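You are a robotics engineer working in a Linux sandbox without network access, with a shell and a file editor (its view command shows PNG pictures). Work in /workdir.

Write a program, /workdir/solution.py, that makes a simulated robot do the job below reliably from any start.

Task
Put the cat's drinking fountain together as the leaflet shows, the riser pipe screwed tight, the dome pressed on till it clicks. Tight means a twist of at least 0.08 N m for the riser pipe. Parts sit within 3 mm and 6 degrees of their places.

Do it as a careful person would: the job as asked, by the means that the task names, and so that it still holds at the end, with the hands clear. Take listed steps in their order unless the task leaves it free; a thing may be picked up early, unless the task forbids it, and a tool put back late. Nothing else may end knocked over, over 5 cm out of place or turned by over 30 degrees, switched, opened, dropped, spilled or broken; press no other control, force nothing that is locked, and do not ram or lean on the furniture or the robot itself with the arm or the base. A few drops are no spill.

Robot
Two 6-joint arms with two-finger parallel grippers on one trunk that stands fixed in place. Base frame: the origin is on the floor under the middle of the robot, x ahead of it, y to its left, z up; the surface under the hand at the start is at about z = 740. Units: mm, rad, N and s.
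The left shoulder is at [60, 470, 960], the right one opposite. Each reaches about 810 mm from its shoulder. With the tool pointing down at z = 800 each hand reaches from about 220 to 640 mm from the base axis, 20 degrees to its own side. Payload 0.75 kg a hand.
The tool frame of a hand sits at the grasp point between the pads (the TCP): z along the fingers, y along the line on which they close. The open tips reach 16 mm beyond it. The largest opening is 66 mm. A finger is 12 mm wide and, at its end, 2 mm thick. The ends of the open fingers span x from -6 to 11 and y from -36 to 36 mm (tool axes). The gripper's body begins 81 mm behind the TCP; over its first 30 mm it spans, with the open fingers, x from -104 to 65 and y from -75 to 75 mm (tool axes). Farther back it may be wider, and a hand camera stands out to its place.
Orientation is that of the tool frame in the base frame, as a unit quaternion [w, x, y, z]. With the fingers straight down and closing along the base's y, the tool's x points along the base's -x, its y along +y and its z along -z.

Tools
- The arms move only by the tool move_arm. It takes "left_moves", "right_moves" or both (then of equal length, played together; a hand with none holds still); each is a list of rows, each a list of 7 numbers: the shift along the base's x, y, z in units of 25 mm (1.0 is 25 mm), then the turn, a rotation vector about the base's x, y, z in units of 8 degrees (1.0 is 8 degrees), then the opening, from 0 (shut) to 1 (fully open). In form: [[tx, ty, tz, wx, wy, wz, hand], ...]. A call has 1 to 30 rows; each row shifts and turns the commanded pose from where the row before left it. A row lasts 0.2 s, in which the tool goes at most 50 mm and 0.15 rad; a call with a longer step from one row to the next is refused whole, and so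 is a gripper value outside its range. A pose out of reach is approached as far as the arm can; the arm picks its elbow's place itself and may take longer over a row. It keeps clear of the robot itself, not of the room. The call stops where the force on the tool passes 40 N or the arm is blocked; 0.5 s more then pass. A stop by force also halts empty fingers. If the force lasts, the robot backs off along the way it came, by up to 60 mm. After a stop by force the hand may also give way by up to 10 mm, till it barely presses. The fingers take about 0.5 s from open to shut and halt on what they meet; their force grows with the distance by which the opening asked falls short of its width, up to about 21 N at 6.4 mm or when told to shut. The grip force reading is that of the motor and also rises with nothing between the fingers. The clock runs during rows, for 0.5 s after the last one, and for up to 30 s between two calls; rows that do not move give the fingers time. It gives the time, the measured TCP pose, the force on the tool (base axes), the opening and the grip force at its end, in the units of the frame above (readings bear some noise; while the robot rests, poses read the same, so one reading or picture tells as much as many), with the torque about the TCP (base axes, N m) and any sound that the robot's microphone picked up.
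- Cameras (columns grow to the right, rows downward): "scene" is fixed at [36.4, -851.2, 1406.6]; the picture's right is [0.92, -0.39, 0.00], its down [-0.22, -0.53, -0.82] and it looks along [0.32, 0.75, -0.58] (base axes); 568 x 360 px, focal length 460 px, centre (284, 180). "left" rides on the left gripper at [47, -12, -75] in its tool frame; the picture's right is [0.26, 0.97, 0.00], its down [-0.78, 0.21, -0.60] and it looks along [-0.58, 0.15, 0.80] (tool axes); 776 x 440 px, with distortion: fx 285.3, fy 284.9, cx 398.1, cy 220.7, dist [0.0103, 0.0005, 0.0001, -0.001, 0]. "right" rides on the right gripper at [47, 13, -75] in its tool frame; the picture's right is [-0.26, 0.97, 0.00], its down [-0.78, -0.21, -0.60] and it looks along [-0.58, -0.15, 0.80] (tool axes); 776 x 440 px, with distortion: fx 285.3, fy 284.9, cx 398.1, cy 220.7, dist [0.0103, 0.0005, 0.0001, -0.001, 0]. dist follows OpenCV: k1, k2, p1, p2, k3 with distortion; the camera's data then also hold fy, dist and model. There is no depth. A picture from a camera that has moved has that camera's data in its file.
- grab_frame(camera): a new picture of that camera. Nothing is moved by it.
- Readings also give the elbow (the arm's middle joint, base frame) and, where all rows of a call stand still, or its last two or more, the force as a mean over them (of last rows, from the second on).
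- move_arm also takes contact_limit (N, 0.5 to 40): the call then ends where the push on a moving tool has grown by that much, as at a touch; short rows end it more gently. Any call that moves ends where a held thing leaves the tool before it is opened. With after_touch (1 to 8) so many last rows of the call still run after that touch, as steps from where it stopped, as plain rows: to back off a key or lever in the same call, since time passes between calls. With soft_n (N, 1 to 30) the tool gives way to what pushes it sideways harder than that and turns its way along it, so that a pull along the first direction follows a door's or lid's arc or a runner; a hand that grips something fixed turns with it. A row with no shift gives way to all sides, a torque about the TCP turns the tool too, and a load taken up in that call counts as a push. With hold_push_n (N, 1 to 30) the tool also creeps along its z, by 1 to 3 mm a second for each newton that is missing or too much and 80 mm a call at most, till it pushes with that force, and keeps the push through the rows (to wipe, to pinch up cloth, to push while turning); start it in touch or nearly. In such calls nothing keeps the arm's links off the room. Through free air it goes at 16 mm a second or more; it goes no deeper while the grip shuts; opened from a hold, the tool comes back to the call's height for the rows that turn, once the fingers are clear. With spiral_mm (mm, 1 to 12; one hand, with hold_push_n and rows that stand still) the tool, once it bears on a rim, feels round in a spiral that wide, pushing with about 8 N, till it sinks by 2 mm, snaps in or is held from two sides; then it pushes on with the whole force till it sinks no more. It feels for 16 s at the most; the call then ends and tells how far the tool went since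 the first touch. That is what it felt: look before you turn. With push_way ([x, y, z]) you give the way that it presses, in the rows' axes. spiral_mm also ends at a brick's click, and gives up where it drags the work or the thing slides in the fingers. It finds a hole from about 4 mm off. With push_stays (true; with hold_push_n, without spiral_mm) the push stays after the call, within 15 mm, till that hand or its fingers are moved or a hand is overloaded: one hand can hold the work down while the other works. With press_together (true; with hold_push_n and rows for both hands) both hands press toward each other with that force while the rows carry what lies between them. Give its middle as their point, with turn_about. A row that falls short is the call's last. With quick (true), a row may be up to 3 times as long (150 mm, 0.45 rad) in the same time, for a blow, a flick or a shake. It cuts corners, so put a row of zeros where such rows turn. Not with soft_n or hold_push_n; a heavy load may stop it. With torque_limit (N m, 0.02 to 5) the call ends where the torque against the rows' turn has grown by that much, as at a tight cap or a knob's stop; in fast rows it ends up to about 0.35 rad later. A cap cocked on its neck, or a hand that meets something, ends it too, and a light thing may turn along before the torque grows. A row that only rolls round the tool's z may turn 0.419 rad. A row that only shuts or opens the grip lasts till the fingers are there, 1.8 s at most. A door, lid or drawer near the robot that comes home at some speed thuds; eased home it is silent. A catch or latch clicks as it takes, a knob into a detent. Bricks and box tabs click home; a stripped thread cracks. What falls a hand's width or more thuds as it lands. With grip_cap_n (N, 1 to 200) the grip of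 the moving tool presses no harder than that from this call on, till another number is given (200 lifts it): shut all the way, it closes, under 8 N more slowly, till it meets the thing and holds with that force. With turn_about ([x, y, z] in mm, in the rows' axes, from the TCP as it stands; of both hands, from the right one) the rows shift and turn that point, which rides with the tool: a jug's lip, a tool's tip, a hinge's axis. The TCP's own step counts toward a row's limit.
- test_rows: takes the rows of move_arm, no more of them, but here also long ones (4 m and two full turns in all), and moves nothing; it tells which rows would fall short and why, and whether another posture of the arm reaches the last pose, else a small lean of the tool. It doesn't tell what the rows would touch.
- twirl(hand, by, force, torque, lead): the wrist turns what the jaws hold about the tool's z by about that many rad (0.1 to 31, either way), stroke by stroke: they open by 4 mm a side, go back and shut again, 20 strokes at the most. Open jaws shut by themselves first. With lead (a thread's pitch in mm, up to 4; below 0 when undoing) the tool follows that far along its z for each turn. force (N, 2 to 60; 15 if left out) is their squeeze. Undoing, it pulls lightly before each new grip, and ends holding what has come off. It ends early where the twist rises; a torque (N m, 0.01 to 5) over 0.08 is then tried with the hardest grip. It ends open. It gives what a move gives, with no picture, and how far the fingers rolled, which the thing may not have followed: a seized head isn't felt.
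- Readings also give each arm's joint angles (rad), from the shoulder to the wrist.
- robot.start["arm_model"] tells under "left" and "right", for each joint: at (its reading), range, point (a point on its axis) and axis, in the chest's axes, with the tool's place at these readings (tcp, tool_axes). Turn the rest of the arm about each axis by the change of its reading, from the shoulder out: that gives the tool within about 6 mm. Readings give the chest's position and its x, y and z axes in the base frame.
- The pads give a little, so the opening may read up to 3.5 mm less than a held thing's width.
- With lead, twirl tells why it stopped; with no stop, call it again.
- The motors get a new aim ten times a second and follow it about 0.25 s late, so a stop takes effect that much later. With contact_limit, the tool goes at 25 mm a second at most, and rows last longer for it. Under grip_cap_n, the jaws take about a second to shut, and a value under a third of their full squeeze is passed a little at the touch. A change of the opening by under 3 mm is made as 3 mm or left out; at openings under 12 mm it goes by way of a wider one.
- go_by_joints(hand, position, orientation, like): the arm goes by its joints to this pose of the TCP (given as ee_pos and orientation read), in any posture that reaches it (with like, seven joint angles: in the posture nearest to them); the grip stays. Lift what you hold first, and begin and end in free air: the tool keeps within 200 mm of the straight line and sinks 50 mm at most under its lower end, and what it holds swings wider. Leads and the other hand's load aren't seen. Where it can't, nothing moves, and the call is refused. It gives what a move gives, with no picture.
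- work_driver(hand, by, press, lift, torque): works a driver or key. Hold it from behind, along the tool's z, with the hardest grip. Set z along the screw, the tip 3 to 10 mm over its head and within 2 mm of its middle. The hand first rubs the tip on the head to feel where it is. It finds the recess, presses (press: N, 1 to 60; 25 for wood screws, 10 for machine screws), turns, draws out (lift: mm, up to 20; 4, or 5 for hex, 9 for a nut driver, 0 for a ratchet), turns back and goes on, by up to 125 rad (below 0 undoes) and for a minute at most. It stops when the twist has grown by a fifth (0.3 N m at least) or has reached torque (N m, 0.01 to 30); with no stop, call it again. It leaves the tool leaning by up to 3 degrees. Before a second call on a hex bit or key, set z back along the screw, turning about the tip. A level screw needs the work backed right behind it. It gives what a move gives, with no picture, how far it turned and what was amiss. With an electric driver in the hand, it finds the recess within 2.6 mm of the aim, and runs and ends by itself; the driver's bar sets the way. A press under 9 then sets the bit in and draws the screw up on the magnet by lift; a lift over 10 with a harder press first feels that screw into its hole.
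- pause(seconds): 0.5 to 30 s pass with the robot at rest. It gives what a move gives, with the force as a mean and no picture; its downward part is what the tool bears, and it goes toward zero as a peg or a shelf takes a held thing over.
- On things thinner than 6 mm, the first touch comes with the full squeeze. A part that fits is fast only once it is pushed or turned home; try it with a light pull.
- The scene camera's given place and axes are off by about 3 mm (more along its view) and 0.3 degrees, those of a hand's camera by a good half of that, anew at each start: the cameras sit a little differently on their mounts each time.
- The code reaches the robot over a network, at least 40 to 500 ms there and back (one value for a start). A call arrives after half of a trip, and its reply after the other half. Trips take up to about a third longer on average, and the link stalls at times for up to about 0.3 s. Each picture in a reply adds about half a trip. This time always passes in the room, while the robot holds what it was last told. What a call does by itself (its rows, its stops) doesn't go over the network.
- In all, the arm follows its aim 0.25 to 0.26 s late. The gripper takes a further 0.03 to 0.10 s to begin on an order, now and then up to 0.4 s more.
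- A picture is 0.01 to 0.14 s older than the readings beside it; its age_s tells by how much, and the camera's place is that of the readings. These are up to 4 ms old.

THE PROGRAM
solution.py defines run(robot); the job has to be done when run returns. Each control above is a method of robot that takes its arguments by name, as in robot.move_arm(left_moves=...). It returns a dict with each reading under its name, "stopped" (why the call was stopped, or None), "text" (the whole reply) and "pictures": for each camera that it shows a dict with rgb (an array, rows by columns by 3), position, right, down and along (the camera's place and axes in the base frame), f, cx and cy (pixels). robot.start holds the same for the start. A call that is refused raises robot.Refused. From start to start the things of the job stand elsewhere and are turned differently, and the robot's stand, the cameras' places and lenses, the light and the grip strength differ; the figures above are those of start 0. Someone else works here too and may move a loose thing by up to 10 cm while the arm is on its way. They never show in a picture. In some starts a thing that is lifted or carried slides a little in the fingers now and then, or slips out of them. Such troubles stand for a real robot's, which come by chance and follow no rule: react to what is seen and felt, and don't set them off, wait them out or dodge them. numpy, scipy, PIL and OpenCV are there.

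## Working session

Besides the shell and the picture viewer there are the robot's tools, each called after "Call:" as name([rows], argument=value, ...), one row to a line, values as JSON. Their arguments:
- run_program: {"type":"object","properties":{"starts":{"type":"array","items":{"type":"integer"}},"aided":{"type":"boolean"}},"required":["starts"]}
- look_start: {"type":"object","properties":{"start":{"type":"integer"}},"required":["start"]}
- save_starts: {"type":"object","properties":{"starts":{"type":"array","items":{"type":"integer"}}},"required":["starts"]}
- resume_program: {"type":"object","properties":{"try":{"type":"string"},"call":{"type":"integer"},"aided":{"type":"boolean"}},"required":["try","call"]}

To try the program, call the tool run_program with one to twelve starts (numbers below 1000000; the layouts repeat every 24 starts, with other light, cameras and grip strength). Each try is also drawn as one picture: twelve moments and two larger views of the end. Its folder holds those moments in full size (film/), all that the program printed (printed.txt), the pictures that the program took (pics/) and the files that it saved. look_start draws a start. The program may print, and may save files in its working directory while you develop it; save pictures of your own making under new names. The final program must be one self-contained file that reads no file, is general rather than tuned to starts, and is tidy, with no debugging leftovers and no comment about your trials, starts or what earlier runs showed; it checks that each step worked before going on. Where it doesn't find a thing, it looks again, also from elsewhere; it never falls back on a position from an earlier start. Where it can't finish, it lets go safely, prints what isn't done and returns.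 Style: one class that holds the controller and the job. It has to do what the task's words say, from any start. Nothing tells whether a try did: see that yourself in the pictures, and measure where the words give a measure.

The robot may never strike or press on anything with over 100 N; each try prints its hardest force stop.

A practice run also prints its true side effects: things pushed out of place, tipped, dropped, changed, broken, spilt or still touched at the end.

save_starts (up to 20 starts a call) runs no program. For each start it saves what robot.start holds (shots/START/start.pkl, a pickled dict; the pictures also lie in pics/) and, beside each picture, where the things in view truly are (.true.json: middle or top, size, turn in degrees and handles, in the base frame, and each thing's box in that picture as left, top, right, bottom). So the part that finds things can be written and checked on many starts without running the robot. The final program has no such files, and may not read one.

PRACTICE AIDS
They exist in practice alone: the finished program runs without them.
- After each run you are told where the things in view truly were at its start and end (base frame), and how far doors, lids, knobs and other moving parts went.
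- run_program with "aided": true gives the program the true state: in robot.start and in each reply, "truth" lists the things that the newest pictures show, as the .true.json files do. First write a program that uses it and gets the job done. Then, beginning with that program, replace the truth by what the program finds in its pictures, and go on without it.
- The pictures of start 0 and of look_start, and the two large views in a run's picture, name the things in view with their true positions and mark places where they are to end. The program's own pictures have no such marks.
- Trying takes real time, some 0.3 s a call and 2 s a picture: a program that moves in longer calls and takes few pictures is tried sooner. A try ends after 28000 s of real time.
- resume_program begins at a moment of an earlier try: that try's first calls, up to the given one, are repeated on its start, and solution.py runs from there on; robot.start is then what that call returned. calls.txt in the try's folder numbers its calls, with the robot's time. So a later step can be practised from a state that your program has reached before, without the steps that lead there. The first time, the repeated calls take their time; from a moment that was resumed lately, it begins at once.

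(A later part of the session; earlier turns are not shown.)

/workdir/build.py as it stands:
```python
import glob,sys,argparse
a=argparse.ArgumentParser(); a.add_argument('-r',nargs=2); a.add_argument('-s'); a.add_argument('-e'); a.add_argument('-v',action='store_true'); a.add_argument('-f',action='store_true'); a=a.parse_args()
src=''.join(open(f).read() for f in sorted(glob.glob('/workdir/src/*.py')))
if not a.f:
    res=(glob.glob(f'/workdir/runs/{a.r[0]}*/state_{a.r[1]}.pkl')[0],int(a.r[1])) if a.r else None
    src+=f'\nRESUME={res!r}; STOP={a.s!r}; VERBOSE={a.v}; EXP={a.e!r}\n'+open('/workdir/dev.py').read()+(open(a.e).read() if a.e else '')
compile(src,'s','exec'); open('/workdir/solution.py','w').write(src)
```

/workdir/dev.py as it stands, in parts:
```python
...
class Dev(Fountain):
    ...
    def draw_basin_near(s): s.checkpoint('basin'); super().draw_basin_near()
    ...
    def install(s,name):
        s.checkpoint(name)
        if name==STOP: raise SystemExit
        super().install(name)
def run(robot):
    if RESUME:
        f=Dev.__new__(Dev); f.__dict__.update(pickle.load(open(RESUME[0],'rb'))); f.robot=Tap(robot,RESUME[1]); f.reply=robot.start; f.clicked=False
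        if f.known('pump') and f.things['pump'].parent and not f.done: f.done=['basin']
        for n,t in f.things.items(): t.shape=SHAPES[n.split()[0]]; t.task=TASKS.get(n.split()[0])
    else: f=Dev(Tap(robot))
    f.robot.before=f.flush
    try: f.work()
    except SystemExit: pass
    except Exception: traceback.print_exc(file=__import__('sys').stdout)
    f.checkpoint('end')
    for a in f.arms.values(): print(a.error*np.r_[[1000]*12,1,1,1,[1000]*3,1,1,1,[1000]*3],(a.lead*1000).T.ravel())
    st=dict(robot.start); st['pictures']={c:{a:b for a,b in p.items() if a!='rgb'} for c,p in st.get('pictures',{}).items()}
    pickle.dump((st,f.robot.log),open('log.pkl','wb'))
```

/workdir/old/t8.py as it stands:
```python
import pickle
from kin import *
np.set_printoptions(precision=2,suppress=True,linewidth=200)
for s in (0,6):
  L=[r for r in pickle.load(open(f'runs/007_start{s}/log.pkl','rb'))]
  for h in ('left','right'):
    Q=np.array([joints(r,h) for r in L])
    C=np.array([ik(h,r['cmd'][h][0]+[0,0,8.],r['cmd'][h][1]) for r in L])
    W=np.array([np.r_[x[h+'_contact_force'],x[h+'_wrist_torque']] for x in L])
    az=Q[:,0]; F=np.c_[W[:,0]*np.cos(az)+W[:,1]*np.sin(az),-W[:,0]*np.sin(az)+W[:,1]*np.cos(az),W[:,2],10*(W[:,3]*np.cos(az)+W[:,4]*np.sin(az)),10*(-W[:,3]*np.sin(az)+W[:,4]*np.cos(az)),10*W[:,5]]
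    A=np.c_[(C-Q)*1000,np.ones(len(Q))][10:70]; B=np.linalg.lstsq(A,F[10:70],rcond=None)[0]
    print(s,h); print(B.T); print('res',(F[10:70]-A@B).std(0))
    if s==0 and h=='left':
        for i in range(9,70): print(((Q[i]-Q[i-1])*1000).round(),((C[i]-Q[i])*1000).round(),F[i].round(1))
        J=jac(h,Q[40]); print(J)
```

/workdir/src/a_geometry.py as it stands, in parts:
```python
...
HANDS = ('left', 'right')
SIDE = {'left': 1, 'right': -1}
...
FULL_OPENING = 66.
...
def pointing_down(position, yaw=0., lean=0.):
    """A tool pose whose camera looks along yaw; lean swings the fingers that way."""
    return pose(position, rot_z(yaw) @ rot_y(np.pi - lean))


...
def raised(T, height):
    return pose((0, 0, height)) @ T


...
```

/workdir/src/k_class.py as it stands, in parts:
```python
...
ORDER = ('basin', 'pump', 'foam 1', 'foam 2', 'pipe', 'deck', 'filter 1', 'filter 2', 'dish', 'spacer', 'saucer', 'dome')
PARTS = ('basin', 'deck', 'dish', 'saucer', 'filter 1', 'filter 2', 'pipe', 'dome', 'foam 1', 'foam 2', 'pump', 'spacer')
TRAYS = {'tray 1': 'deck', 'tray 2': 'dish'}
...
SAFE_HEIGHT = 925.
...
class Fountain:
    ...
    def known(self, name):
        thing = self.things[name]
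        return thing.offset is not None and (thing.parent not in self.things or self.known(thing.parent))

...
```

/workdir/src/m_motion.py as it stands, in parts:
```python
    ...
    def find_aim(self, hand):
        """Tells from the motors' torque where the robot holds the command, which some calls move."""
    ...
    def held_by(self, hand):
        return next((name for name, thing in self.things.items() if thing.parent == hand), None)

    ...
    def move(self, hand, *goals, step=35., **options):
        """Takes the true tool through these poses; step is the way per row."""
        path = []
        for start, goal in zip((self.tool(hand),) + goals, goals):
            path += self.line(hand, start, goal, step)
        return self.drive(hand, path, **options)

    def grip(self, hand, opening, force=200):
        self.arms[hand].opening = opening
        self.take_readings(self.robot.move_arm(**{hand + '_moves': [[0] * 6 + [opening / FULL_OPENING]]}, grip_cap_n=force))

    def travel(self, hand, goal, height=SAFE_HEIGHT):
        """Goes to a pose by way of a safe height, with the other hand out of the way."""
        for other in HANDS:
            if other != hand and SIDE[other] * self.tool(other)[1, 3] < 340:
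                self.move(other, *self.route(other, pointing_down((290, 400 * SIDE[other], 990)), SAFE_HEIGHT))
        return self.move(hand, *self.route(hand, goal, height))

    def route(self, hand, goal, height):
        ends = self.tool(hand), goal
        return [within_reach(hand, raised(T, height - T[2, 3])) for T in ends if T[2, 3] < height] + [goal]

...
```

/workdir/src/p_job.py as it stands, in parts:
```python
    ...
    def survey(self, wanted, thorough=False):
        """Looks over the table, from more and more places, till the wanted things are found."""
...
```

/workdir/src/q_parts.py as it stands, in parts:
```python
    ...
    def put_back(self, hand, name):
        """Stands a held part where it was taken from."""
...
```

```bash
cd /workdir; cat src/q_parts.py src/z_run.py
```

```text
    # ------------------------------------------------------------------------------------------- parts

    def plan_grip(self, name):
        """The easiest hand, hold and seat for a part that leave the fingers room at both ends."""
        thing = self.things[name]
        task, start, base = thing.task, self.where(name), self.where(thing.task.on)
        taken = [self.things[other].seat[:3, 3] for other in self.done if self.things[other].task is task]
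        seats = [upright(*place, turn) for place in task.seats if not any(np.allclose(place, other) for other in taken)
                 for turn in (ROUND[::2] if thing.shape.is_round else (0, np.pi))]
        ways = []
        for hand, yaw, lean in product(HANDS, task.yaws, task.leans):
            grip = upright(0, 0, 0, yaw) @ pointing_down(task.hold, 0, lean) @ pose(-task.pad)
            if self.reaches(hand, start @ grip, .03) and self.reaches(hand, raised(start @ grip, 25), .01):
                q = self.joints_for(hand, start @ grip)
                for seat in seats:
                    if all(self.reaches(hand, raised(base @ seat @ grip, h), .03) for h in (0, task.gates[0].height + 20)):
                        r = self.joints_for(hand, base @ seat @ grip)
                        cost = 60 * lean + 3 * (abs(q[5]) + abs(r[5])) + 10 * (abs(q[3]) + abs(r[3])) + 10 / q[2] + 10 / r[2]
                        ways.append(Record(cost=cost, hand=hand, grip=grip, seat=seat))
        best = None
        for way in sorted(ways, key=lambda way: way.cost):
            if best and way.cost > best.cost:
                break
            room = self.room(start @ way.grip, task.width + 8, [name])
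            way.opening = task.width + np.clip(2 * room, 8, 16)
            way.cost += 8 * max(0, 5 - min(room, self.room(base @ way.seat @ way.grip, task.width + 6, [name])))
            if not best or way.cost < best.cost:
                best = way
        if not best:
            raise RuntimeError(f"I can't reach the {name}")
        return best

    def look_ahead(self, name):
        """Sights the pipe from where the hand will be with a part that hides it."""
        way = self.plan_grip(name)
        self.things[name].seat, self.arms[way.hand].opening = way.seat, FULL_OPENING
        self.travel(way.hand, self.seat(name, self.things[name].task.gates[0].height + 10) @ way.grip)
        if not self.sight(way.hand, 'pipe'):
            raise RuntimeError("I can't see the pipe")

    def pick(self, name):
        """Takes a part up and sees how it lies in the fingers; gives the hand, or None if that failed."""
        thing = self.things[name]
        if name in TRAYS.values():
            self.look_ahead(name)
        way = self.approach(name, self.plan_grip)
        hand, thing.seat = way.hand, way.seat
        if not self.take_hold(name, way, thing.task.width, thing.task.force):
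            self.let_go(hand, way.opening)
            return None
        held = inverse(self.tool(hand)) @ self.where(name)
        held[1, 3] = 0
        if name == 'pipe' and not self.known('socket'):
            self.attach('socket', None, self.where(name), np.zeros(6))
        thing.home = self.where(name) if thing.parent is None else thing.home
        self.attach(name, hand, self.tool(hand) @ held, [1, 1, 1, .015, .015, .015])
        self.move(hand, within_reach(hand, raised(self.tool(hand), 25), 592), step=8, free=False)
        self.move(hand, within_reach(hand, raised(self.tool(hand), 30)), step=15)
        self.sight(hand, name)
        return hand

    def seat(self, name, height=0.):
        """Where a part belongs, or so far above it; what goes over the pipe follows the pipe."""
        thing = self.things[name]
        T = raised(self.where(thing.task.on) @ thing.seat, height)
        if thing.shape.bore:
            pipe = self.where('pipe')
            T[:2, 3] = transform(pipe, (0, 0, min(T[2, 3] - pipe[2, 3], 95)))[:2]
        return T

    def offset_from_seat(self, name):
        T = self.where(name)
        height = T[2, 3] - self.seat(name)[2, 3]
        return difference(T, self.seat(name, height)) + [0, 0, height, 0, 0, 0]

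    def holding(self, name, height, aside=(0, 0)):
        """The tool's pose that has a held part so far above its seat."""
        return pose((*aside, 0)) @ self.seat(name, height) @ inverse(self.things[name].offset)

    def line_up(self, hand, name, height):
        """Holds a part over its seat, by sight."""
        for _ in range(4):
            self.move(hand, self.holding(name, height), step=6)
            self.loosen(name, [.2, .2, .2, .003, .003, .003])
            self.sight(hand, name)
            miss = self.offset_from_seat(name)
            if np.linalg.norm(miss[:2]) < 1.5 and np.linalg.norm(miss[3:]) < .015:
                break

    def tipped(self, name, gate, side, height, inset=0., share=1.):
        """The tool's pose that has a held part's corner on that side lowest, so far above its place and inward of it."""
        corner = np.r_[side * gate.corner, 0]
        turn = share * np.r_[(side * gate.tilt)[::-1] * [-1, 1], 0]
        T = self.seat(name, height) @ pose(corner - inset * np.r_[side, 0], rot(turn)) @ pose(-corner)
        return T @ inverse(self.things[name].offset)

    def tuck(self, hand, name, gate, attempt):
        """Dips one corner of a held part into a close fit, slides it up to the side and rights it."""
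        def ease(side):
            T = self.tipped(name, gate, side, gate.height, gate.inset)
            return (min(self.room(T, self.arms[hand].gap, [name]), 3) + 10 * self.reaches(hand, T, .03)
                    + self.joints_for(hand, T)[2] + .03 * (seat[:2, 3] @ seat[:2, :2] @ side))

        seat = self.things[name].seat
        side = sorted(map(np.array, product((1, -1), repeat=2)), key=ease)[-1 - attempt % 2]
        push = 1.4 * np.sign(gate.inset) * self.seat(name)[:3, :2] @ side
        low = gate.height - gate.dip
        self.move(hand, self.tipped(name, gate, side, gate.height + 6, gate.inset), step=8)
        self.watch(hand, name)
        self.move(hand, self.tipped(name, gate, side, low, gate.inset), step=3, free=False)
        self.move(hand, self.tipped(name, gate, side, low), step=2, free=False, push=push)
        self.move(hand, self.tipped(name, gate, side, low - .5, 0, 0), step=5, free=False, push=push)

    def watch(self, hand, name):
        """Sees how a held part lies now, and where the basin stands."""
        self.loosen(name, [.4, .4, .4, .01, .01, .01])
        self.loosen('basin', [.3, .3, 0, 0, 0, .003])
        return self.sight(hand, name)

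    def lower_past(self, hand, name, gate):
        """Gets a held part past a height at which it may catch."""
        for attempt in range(5):
            if gate.inset:
                self.tuck(hand, name, gate, attempt)
            else:
                self.line_up(hand, name, gate.height + 5)
            self.move(hand, self.holding(name, max(gate.height - 8, -3)), step=3, free=False)
            self.watch(hand, name)
            if self.offset_from_seat(name)[2] < gate.height - 2.5:
                return True
            self.move(hand, raised(self.tool(hand), 6), step=3, free=False)
        return False

    def put(self, hand, name):
        """Carries a held part over and lowers it onto its seat."""
        gates = self.things[name].task.gates
        self.travel(hand, self.holding(name, gates[0].height + 20))
        self.watch(hand, name)
        if not all(self.lower_past(hand, name, gate) for gate in gates):
            return False
        if name != 'pipe':
            self.move(hand, self.holding(name, -3), step=4, free=False)
        return True

    def twist(self, hand, grip, rolls):
        """Rolls the hand on to these angles from a pose; gives the mean of the twist read at each."""
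        readings = []
        for roll in rolls:
            self.move(hand, raised(grip, -roll * PITCH / 6.28) @ pose(rotation=rot_z(roll)), step=20, free=False)
            readings.append(-self.tool(hand)[:3, 2] @ self.reply[hand + '_wrist_torque'])
        return np.mean(readings)

    def screw(self, hand, name):
        """Turns the pipe home, stroke by stroke, in a grip that slips before the thread would strip."""
        self.attach(name, 'pump', self.where(name), [1, 1, 1, .02, .02, .02])
        steps, friction, force = .1 * np.arange(1, 6), [], 16
        for _ in range(8):
            self.grip(hand, 26)
            for _ in range(2):
                grip = pointing_down(transform(self.where(name), self.things[name].task.hold)) @ pose((0, 0, -PAD[2]))
                grip = grip @ pose(rotation=rot_z(-2.4 - self.joints_for(hand, grip)[5]))
                self.move(hand, grip @ pose(rotation=rot_z(-.4)))
                self.loosen(name, [.3, .3, 1, .01, .01, 0])
                if not self.sight(hand, name):
                    return False
                if np.linalg.norm(transform(self.where(name), (0, 0, 82)) - self.tool(hand)[:3, 3]) < 3:
                    break
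            friction.append(self.twist(hand, grip, steps[::2] - .5))
            self.grip(hand, 0, force)
            for roll in np.arange(1, 5) * 1.15:
                if self.twist(hand, grip, [roll]) > np.mean(friction) + .07:
                    twist = self.twist(hand, grip, roll + steps) - np.mean(friction)
                    if twist > TIGHT + .025:
                        return True
                    if twist > TIGHT - .01:
                        force += 3
                        break
        return False

    def press(self, hand, name):
        """Presses on the dome with the shut fingertips, harder and harder, till it clicks."""
        yaw = yaw_of(self.tool(hand)) + np.pi
        touch = pointing_down(transform(self.where(name), (0, 0, 22)), yaw) @ pose((-PAD[0], 0, -TIP))
        self.arms[hand].opening = 0
        self.move(hand, raised(touch, 15), step=8)
        self.move(hand, raised(touch, 4), step=4)
        self.move(hand, touch, step=3, free=False)
        for force in (10, 16, 21, 26, 30, 30):
            if not self.clicked:
                self.take_readings(self.robot.move_arm(**{hand + '_moves': [[0] * 7] * 8}, hold_push_n=force))
        self.find_aim(hand)
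        self.move(hand, raised(touch, 30), step=8)

    def release(self, hand, name):
        thing = self.things[name]
        self.attach(name, thing.task.on, self.where(name), [1, 1, 1, .02, .02, .02])
        self.loosen('basin', [.5, .5, 0, 0, 0, .004])
        self.let_go(hand, min(thing.task.width + 7, FULL_OPENING))

    def put_back(self, hand, name):
        """Stands a held part where it was taken from."""
        thing = self.things[name]
        self.travel(hand, raised(thing.home @ inverse(thing.offset), 20))
        self.watch(hand, name)
        self.move(hand, raised(thing.home @ inverse(thing.offset), -2), step=4, free=False)
        self.attach(name, None, thing.home, [2, 2, .3, .002, .002, .03])
        self.let_go(hand, min(thing.task.width + 12, FULL_OPENING))

    def seated(self, hand, name):
        """Whether a part that was let go is seen in its place."""
        self.arms[hand].opening = FULL_OPENING
        for rise in (25, 40):
            self.move(hand, within_reach(hand, raised(self.tool(hand), rise)))
            if self.sight(hand, name):
                miss = self.offset_from_seat(name)
                return np.linalg.norm(miss[:2]) < 2.5 and abs(miss[2]) < 3 + 2 * (name == 'dome') and np.linalg.norm(miss[3:]) < .06
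        return False

    def fit_in(self, name):
        """One go at a part, from where it lies to its place; tells whether it is fitted."""
        hand = self.held_by('left') and 'left' or self.held_by('right') and 'right' or self.pick(name)
        if not hand:
            return False
        self.clicked = False
        if not self.put(hand, name):
            self.put_back(hand, name)
            return False
        tight = name != 'pipe' or self.screw(hand, name)
        self.release(hand, name)
        if not self.seated(hand, name):
            return False
        if name == 'dome' and not self.clicked:
            self.press(hand, name)
            return self.seated(hand, name) and self.clicked
        return tight

    def install(self, name):
        for _ in range(4):
            try:
                if self.fit_in(name):
                    return
            except InterruptedError as setback:
                print(setback)
                self.forget(name)
        raise RuntimeError(f"I can't fit the {name}")

    def work(self):
        if not self.done:
            if not self.known('basin'):
                self.survey(('basin', 'deck', 'dish', *TRAYS) + PARTS[3:], thorough=True)
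            self.draw_basin_near()
            self.done.append('basin')
        for name in ORDER[len(self.done):]:
            self.install(name)
            self.done.append(name)
```

```bash
cd /workdir; cat runs/030*/printed.txt | cut -c1-260 | tail -40; cat runs/030*/calls.txt | tail -22 | cut -c1-200; ls runs; cat t8.py; cat off.py; cat tt.py; cat mo.py
```

```text
=== put dome at call 391, t 670.9
   [392] right at [301.2 -27.5 913.6] miss [ 0.3 -0.7  1.7 -0.   0.  -0.2] gap 38.9 F [1.6, 0.5, 1.5] t 676.7 
   [393] right saw dish:211/0.93 saucer:97/0.96 dome:79/0.73 S 27 cam [-0.2  0.1  0.  -0.  -0.   0. ]
   [394] right at [301.  -27.5 895.9] miss [ 0.4  1.5  0.3 -0.1  0.1  0. ] gap 38.9 F [0.8, 2.6, 3.4] t 679.0 
   [395] right saw dish:243/0.88 saucer:81/1.00 dome:79/0.75 S 5 cam [ 0.2  0.1  0.1 -0.  -0.   0. ]
      dome off seat [ 0.1  1.8 15.4 -0.1  0.1 -0. ]
   [396] right at [300.6 -27.6 895.6] miss [ 0.2  1.6  0.1 -0.1  0.1 -0. ] gap 38.9 F [3.3, 6.3, -1.0] t 680.8 
   [397] right saw dish:247/0.88 saucer:81/1.00 dome:79/0.71 S 2 cam [ 0.1 -0.   0.  -0.  -0.  -0. ]
      dome off seat [-0.   1.7 15.2 -0.   0.1 -0.2]
   [398] right at [299.8 -28.6 895.8] miss [-0.5  0.7  0.2  0.2  0.  -0.2] gap 38.9 F [4.4, 8.9, -0.9] t 682.4 
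   [399] right saw dish:247/0.88 saucer:80/1.00 S 1 cam [-0.  -0.1 -0.  -0.   0.   0. ]
   [399] right saw dome:79/0.68 S 0 cam [ 0. -0. -0. -0. -0. -0.]
      dome off seat [-0.5  1.  15.3  0.3  0.  -0.4]
   [400] right at [300.2 -29.1 883.6] miss [-0.1  0.2  1.2  0.2  0.1  0. ] gap 38.9 F [0.4, 1.5, 2.2] t 685.2 
   [401] right saw dish:251/0.86 saucer:90/0.99 dome:79/0.85 S 2 cam [-0.  -0.1 -0.1  0.   0.   0. ]
      dome off seat [-0.3  0.1  3.1  0.2 -0.  -0. ]
   [402] right at [300.9 -28.3 881.9] miss [ 0.3  0.6  4.5  0.4 -0.2 -0. ] gap 38.9 F [-0.4, -0.7, 6.8] t 687.1 
   [403] right grip 46.6 gap 47.0 0.1
   [404] right at [299.9 -29.6 924.6] miss [-0.6 -0.7  1.4  0.1  0.  -0.3] gap 47.0 F [0.8, 0.2, -3.4] t 690.4 
   [405] right at [299.4 -30.6 951. ] miss [-0.5 -1.   1.5  0.1 -0.2  0.1] gap 66.1 F [0.8, 0.0, -3.3] t 691.9 
   [406] right saw dish:323/0.88 saucer:100/1.00 dome:66/0.91 S 8 cam [ 0.  -0.   0.2  0.  -0.  -0. ]
      dome off seat [-0.1 -0.7  1.  -0.7  0.7 -0. ]
      truth spacer [295.0, -33.0, 833.0] [822.0, 844.0] 134.0 0 err [ 5.   1.9 -0.4] -84.8
      truth saucer [295.0, -33.0, 853.0] [844.0, 862.0] -39.0 0 err [5.1 1.2 0.1] 89.0
      truth dome [295.0, -33.0, 876.0] [864.0, 887.0] -15.0 0 err [4.8 1.2 0.9] -87.5
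=== press at call 406, t 691.9
   [407] right at [300.9 -28.2 917.2] miss [-0.  -0.4 -0.7  0.1  0.2 -0.1] gap 0.0 F [-0.3, -1.2, 2.2] t 694.4 
   [408] right at [301.  -27.5 906.7] miss [ 0.1  0.3 -0.2  0.2  0.2 -0.1] gap 0.0 F [0.2, 0.7, 2.8] t 696.2 
   [409] right at [301.  -27.6 903.6] miss [ 0.1  0.2  0.7  0.2  0.2 -0.1] gap 0.0 F [1.7, 2.6, 4.5] t 697.7 
   [412] move_arm None ['heard: snap']
   [413] right at [311.5 -10.5 971.5] miss [10.7 17.5 37.9  5.5 -3.2 -0.3] gap 0.0 F [0.0, -0.3, -3.5] t 706.4 
   [414] right at [311.2 -10.8 996.5] miss [-0.4 -0.3  0.1 -0.5 -0.   0.1] gap 66.1 F [-4.9, -8.8, -2.2] t 707.7 
   [415] right saw dish:260/0.88 saucer:48/1.00 dome:43/0.86 S 10 cam [ 0.2 -0.   0.4  0.1  0.  -0. ]
      dome off seat [-0.1 -0.5  0.9 -0.8  1.1 -0. ]
      truth spacer [295.0, -32.0, 833.0] [822.0, 844.0] 134.0 0 err [ 4.9  0.9 -0.5] -84.8
      truth saucer [295.0, -33.0, 853.0] [844.0, 862.0] -39.0 0 err [4.9 1.2 0.1] 89.1
      truth dome [295.0, -32.0, 874.0] [863.0, 885.0] -15.0 0 err [4.7 0.2 1.8] -87.4
=== end at call 415, t 707.7
[ 28.3  -2.4  -1.9 -60.8  -1.4 -22.5   0.    0.2  -0.1   4.9  -0.1   0.    0.    2.2  -1.3   2.   -0.2  -1.8   0.    0.    0.   -0.   -0.    0. ] [ 1.9 -5.1  2.7  1.3 -2.4 -2.3  4.8 15.1  7.6  2.4  2.5  3.3]
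[ -4.5  -7.    3.1  19.8 -32.5 -54.4   0.    0.2  -0.5   8.    1.3   0.   -0.9   0.7   0.7   1.3  -2.4   1.1   0.2   0.    0.5   0.9   0.3  -0.2] [ 0.   0.   2.9  3.5 -4.8  0.   5.5 11.9  9.8  1.2  2.5  2.9]
394 679.0 s move_arm
395 679.0 s grab_frame
396 680.8 s move_arm
397 680.8 s grab_frame
398 682.4 s move_arm
399 682.5 s grab_frame
400 685.2 s move_arm
401 685.3 s grab_frame
402 687.1 s move_arm
403 688.4 s move_arm
404 690.4 s move_arm
405 691.9 s move_arm
406 692.0 s grab_frame
407 694.4 s move_arm
408 696.2 s move_arm
409 697.7 s move_arm
410 699.9 s move_arm
411 702.0 s move_arm
412 704.2 s move_arm
413 706.4 s move_arm
414 707.7 s move_arm
415 707.8 s grab_frame
002_start1
004_start0
005_start0
006_start0
007_start0
007_start6
008_start1
008_start7
009_start7
010_start7
011_start7
012_start0
013_start0
014_start0
015_start0
016_start0
017_start0
018_start0
019_start0
020_start0
021_start0
022_start0
023_start0
024_start0
025_start0
026_start0
027_start0
028_start0
029_start0
030_start0
from off import *
st,log=pickle.load(open(glob.glob(f'runs/{sys.argv[1]}*/log.pkl')[0],'rb'))
for n,name,k,r in log:
    if int(sys.argv[2])<=n<=int(sys.argv[3]) and name!='grab_frame':
        h='right' if 'right_moves' in k else 'left'
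        print(n,name,{a:b for a,b in k.items() if 'moves' not in a},len(k.get(h+'_moves',[])),r['clock'],r['stopped'])
        if h+'_moves' in k: print(np.array(k[h+'_moves'])*[25,25,25,8,8,8,66])
        print(r['text'][:1500] if len(sys.argv)>4 else (r[h+'_joint angles'],r[h+'_contact_force'],r[h+'_wrist_torque']))
"""offline helpers"""
import pickle,json,time,sys,glob
src=''.join(open(f).read() for f in sorted(glob.glob('/workdir/src/*.py')))
exec(compile(src,'main','exec'))
np.set_printoptions(precision=1,suppress=True,linewidth=200)
NAMES={'fountain basin':'basin','water pump':'pump','foam block':'foam','filter deck':'deck','carbon filter':'filter','drinking dish':'dish','spacer':'spacer','cascade saucer':'saucer','riser pipe':'pipe','bubbler dome':'dome','dish tray':'tray','filter tray':'tray'}
def draw(f,view,names=None,sc=1):
    im=cv2.resize(view.rgb.astype(np.uint8),None,fx=sc,fy=sc,interpolation=cv2.INTER_CUBIC); view.pose=f.camera(view.hand)
    items=[(f.things[n].shape,f.where(n),f.screens([n])) for n in names or f.things if f.known(n)]+[(s,T,[]) for s,T in f.fingers(view.hand)]
    for s,T,scr in items:
        P,n,m,w,_=find_edges(view,s,T,scr,2.5); uv=project(view,transform(inverse(view.pose)@T,P))
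        for u,mm,ww in zip(uv,m,w): cv2.circle(im,tuple(np.round(((u+.5)*sc-.5)*8).astype(int)),7,(0,255,0) if ww>.2 and np.linalg.norm(u-mm)<1.2 else (255,0,0),-1,cv2.LINE_AA,3)
    return im
def mont(ims,out,cols=2):
    h,w=ims[0].shape[:2]; M=np.zeros((h*((len(ims)+cols-1)//cols),w*cols,3),np.uint8)
    for k,i in enumerate(ims): M[h*(k//cols):h*(k//cols)+i.shape[0],w*(k%cols):w*(k%cols)+i.shape[1]]=i
    cv2.imwrite(out,M[...,::-1])
def truth_of(s):
    th={}
    for c in ('scene','left','right'):
        for t in json.load(open(f'/workdir/shots/{s}/pics/000_{c}.true.json'))['things']: th[t['name'],tuple(t['centre'])]=t
    return name_truth(th.values())
def name_truth(ts):
    out={}
    for t in ts:
        n=NAMES.get(t['name'])
        if n in('foam','filter','tray'): n+=' 2' if n+' 1' in out else ' 1'
        if n: out[n]=upright(*t['centre'][:2],t['foot_top_z'][0],np.radians(t['yaw']))
    return out

_logs={}
def load(run,call,state=None):
    """belief and view at a grab_frame call"""
    d=glob.glob(f'/workdir/runs/{run}*')[0]
    if d not in _logs: _logs[d]=pickle.load(open(d+'/log.pkl','rb'))
    st,log=_logs[d]; grabs=[e for e in log if e[1]=='grab_frame']
    k=[e[0] for e in grabs].index(call); files=sorted([f for f in glob.glob(d+'/pics/*.png') if not f.split('/')[-1].startswith('000')],key=lambda f:int(f.split('/')[-1].split('_')[0]))
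    hand=grabs[k][2]['camera']; pic=dict(grabs[k][3]['pictures'][hand]); fn=files[k-len(grabs)]; assert hand in fn
    pic['rgb']=cv2.imread(fn)[...,::-1]
    f=Fountain.__new__(Fountain); f.__dict__.update(pickle.load(open(d+(f'/state_{state}.pkl' if state else f'/st/{call:03d}.pkl'),'rb')))
    for n,t in f.things.items(): t.shape=SHAPES[n.split()[0]]; t.task=TASKS.get(n.split()[0])
    if state: f.take_readings([e for e in log if e[0]<call and e[1]!='grab_frame'][-1][3])
    f.truth=grabs[k][3].get('truth')
    return f,f.take_view(hand,pic)
def tw(t): return np.r_[t[:3], np.degrees(t[3:])]
from off import *
st,log=pickle.load(open(glob.glob(f'runs/{sys.argv[1]}*/log.pkl')[0],'rb'))
for n,name,k,r in log:
    if name=='grab_frame' and n>=int(sys.argv[2]):
        print(n,[(NAMES.get(t['name']),t['centre'],t['foot_top_z'],t['yaw'],t['tilt']) for t in r['truth'] if NAMES.get(t['name']) in sys.argv[3:]])
import sys,cv2,numpy as np,glob
d=glob.glob(f'/workdir/runs/{sys.argv[1]}*')[0]; ims=[cv2.imread(f'{d}/ov/{int(n):03d}.jpg') for n in sys.argv[2:]]
while len(ims)%2 and len(ims)>1: ims.append(ims[0]*0)
cv2.imwrite('/workdir/pics/a.png',np.vstack([np.hstack(ims[k:k+2]) for k in range(0,len(ims),2)]))
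```

```bash
cd /workdir; OMP_NUM_THREADS=1 python t8.py 030 409 413 v | cut -c1-400 | grep -v '^ \[' | grep -v left_ | head -90
```

```text
409 move_arm {} 5 697.7 None
[[ 0.6 -0.1 -0.2  0.2  0.1 -0.1  0. ]
clock: 697.7
right_ee_pos: [300.0, -34.3, 901.1]
right_orientation: [-0.013, -0.605, 0.796, -0.015]
right_contact_force: [1.7, 2.6, 4.5]
right_wrist_torque: [-0.09, 0.05, 0.01]
right_finger_gap: 0.0
right_grip_force: 16.6
right_joint angles: [1.075, 0.581, 0.0, 1.248, -0.017, 1.347, -0.222]
right_elbow: [162.2, -281.0, 1177.8]
right joints allow a turn about the tool's z of: [3.142, -2.793]
chest position: [-0.0, 0.0, 960.2]
chest axes: [[1.0, 0.0, 0.0], [0.0, 1.0, 0.0], [0.0, 0.0, 1.0]]
410 move_arm {'hold_push_n': 10} 8 699.9 None
[[0 0 0 0 0 0 0]
clock: 699.9
right_ee_pos: [300.6, -33.1, 901.3]
right_orientation: [-0.007, -0.605, 0.796, -0.013]
right_contact_force: [2.0, 3.6, 11.4]
right_mean force: [2.41, 3.58, 10.99]
right_wrist_torque: [-0.17, 0.11, 0.03]
right_finger_gap: 0.0
right_grip_force: 16.3
right_joint angles: [1.075, 0.578, 0.0, 1.255, -0.017, 1.332, -0.222]
right_elbow: [162.1, -281.9, 1178.9]
right joints allow a turn about the tool's z of: [3.142, -2.793]
chest position: [-0.1, 0.0, 960.2]
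chest axes: [[1.0, 0.0, 0.0001], [0.0, 1.0, 0.0], [-0.0001, 0.0, 1.0]]
411 move_arm {'hold_push_n': 16} 8 702.0 None
[[0 0 0 0 0 0 0]
clock: 702.0
right_ee_pos: [301.0, -31.9, 901.3]
right_orientation: [0.0, -0.605, 0.796, -0.01]
right_contact_force: [0.5, 1.3, 17.7]
right_mean force: [1.12, 1.75, 16.05]
right_wrist_torque: [-0.19, 0.15, 0.0]
right_finger_gap: 0.0
right_grip_force: 16.0
right_joint angles: [1.075, 0.572, 0.0, 1.265, -0.017, 1.314, -0.222]
right_elbow: [160.9, -283.0, 1179.8]
right joints allow a turn about the tool's z of: [3.142, -2.793]
chest position: [-0.2, -0.1, 960.2]
chest axes: [[1.0, 0.0, 0.0002], [0.0, 1.0, 0.0001], [-0.0002, -0.0001, 1.0]]
412 move_arm {'hold_push_n': 21} 8 704.2 None
[[0 0 0 0 0 0 0]
clock: 704.2
right_ee_pos: [301.6, -31.5, 900.6]
right_orientation: [0.003, -0.605, 0.796, -0.009]
right_contact_force: [-0.4, -1.2, 22.7]
right_mean force: [-0.3, -0.99, 21.18]
right_wrist_torque: [-0.28, 0.22, -0.03]
right_finger_gap: 0.0
right_grip_force: 16.4
right_joint angles: [1.075, 0.571, 0.0, 1.271, -0.019, 1.304, -0.222]
right_elbow: [160.9, -283.0, 1179.8]
right joints allow a turn about the tool's z of: [3.142, -2.793]
chest position: [-0.3, -0.1, 960.2]
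chest axes: [[1.0, 0.0, 0.0003], [0.0, 1.0, 0.0001], [-0.0003, -0.0001, 1.0]]
heard: snap
413 move_arm {} 8 706.4 None
[[ 6.5 12.3 39.1  4.5 -2.4 -0.1  0. ]
clock: 706.4
right_ee_pos: [310.7, -16.9, 968.3]
right_orientation: [0.039, -0.602, 0.797, 0.003]
right_contact_force: [0.0, -0.3, -3.5]
right_wrist_torque: [0.03, -0.11, 0.03]
right_finger_gap: 0.0
right_grip_force: 17.0
right_joint angles: [1.075, 0.534, 0.0, 1.107, -0.026, 1.429, -0.215]
right_elbow: [156.9, -290.9, 1188.1]
right joints allow a turn about the tool's z of: [3.142, -2.793]
chest position: [-0.0, 0.0, 960.2]
chest axes: [[1.0, 0.0, 0.0], [0.0, 1.0, 0.0], [0.0, 0.0, 1.0]]
```

```bash
cd /workdir; python - <<'E'
import re
p='src/q_parts.py'; s=open(p).read()
s=s.replace("""        self.find_aim(hand)
        self.move(hand, raised(touch, 30), step=8)
""","""        self.move(hand, raised(touch, 30), step=8)
""")
open(p,'w').write(s)
open('src/z_run.py','w').write('''
    def work(self):
        if not self.done:
            if not self.known('basin'):
                self.survey(('basin', 'deck', 'dish', *TRAYS) + PARTS[3:], thorough=True)
            self.draw_basin_near()
            self.done.append('basin')
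        for name in ORDER[len(self.done):]:
            self.install(name)
            self.done.append(name)

    def clear_hands(self):
        """Sets down what is still held and lifts the open hands away from the work."""
        for hand in HANDS:
            try:
                if self.held_by(hand):
                    self.put_back(hand, self.held_by(hand))
                self.grip(hand, FULL_OPENING)
                self.park(hand)
            except (InterruptedError, self.robot.Refused) as trouble:
                print(trouble)

    def run(self):
        try:
            self.work()
        except (RuntimeError, self.robot.Refused) as trouble:
            print(trouble)
        self.clear_hands()
        undone = [name for name in ORDER if name not in self.done]
        print('Not done: ' + ', '.join(undone) if undone else 'The fountain is put together.')


def run(robot):
    Fountain(robot).run()
''')
p='src/m_motion.py'; s=open(p).read()
s=s.replace("""                self.move(other, *self.route(other, pointing_down((290, 400 * SIDE[other], 990)), SAFE_HEIGHT))
        return self.move(hand, *self.route(hand, goal, height))
""","""                self.park(other)
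        return self.move(hand, *self.route(hand, goal, height))

    def park(self, hand):
        self.move(hand, *self.route(hand, pointing_down((290, 400 * SIDE[hand], 990)), SAFE_HEIGHT))
""")
open(p,'w').write(s)
p='dev.py'; s=open(p).read()
s=s.replace("try: f.work()","try: f.run()")
open(p,'w').write(s)
E
python build.py
```

```text
(no output)
```

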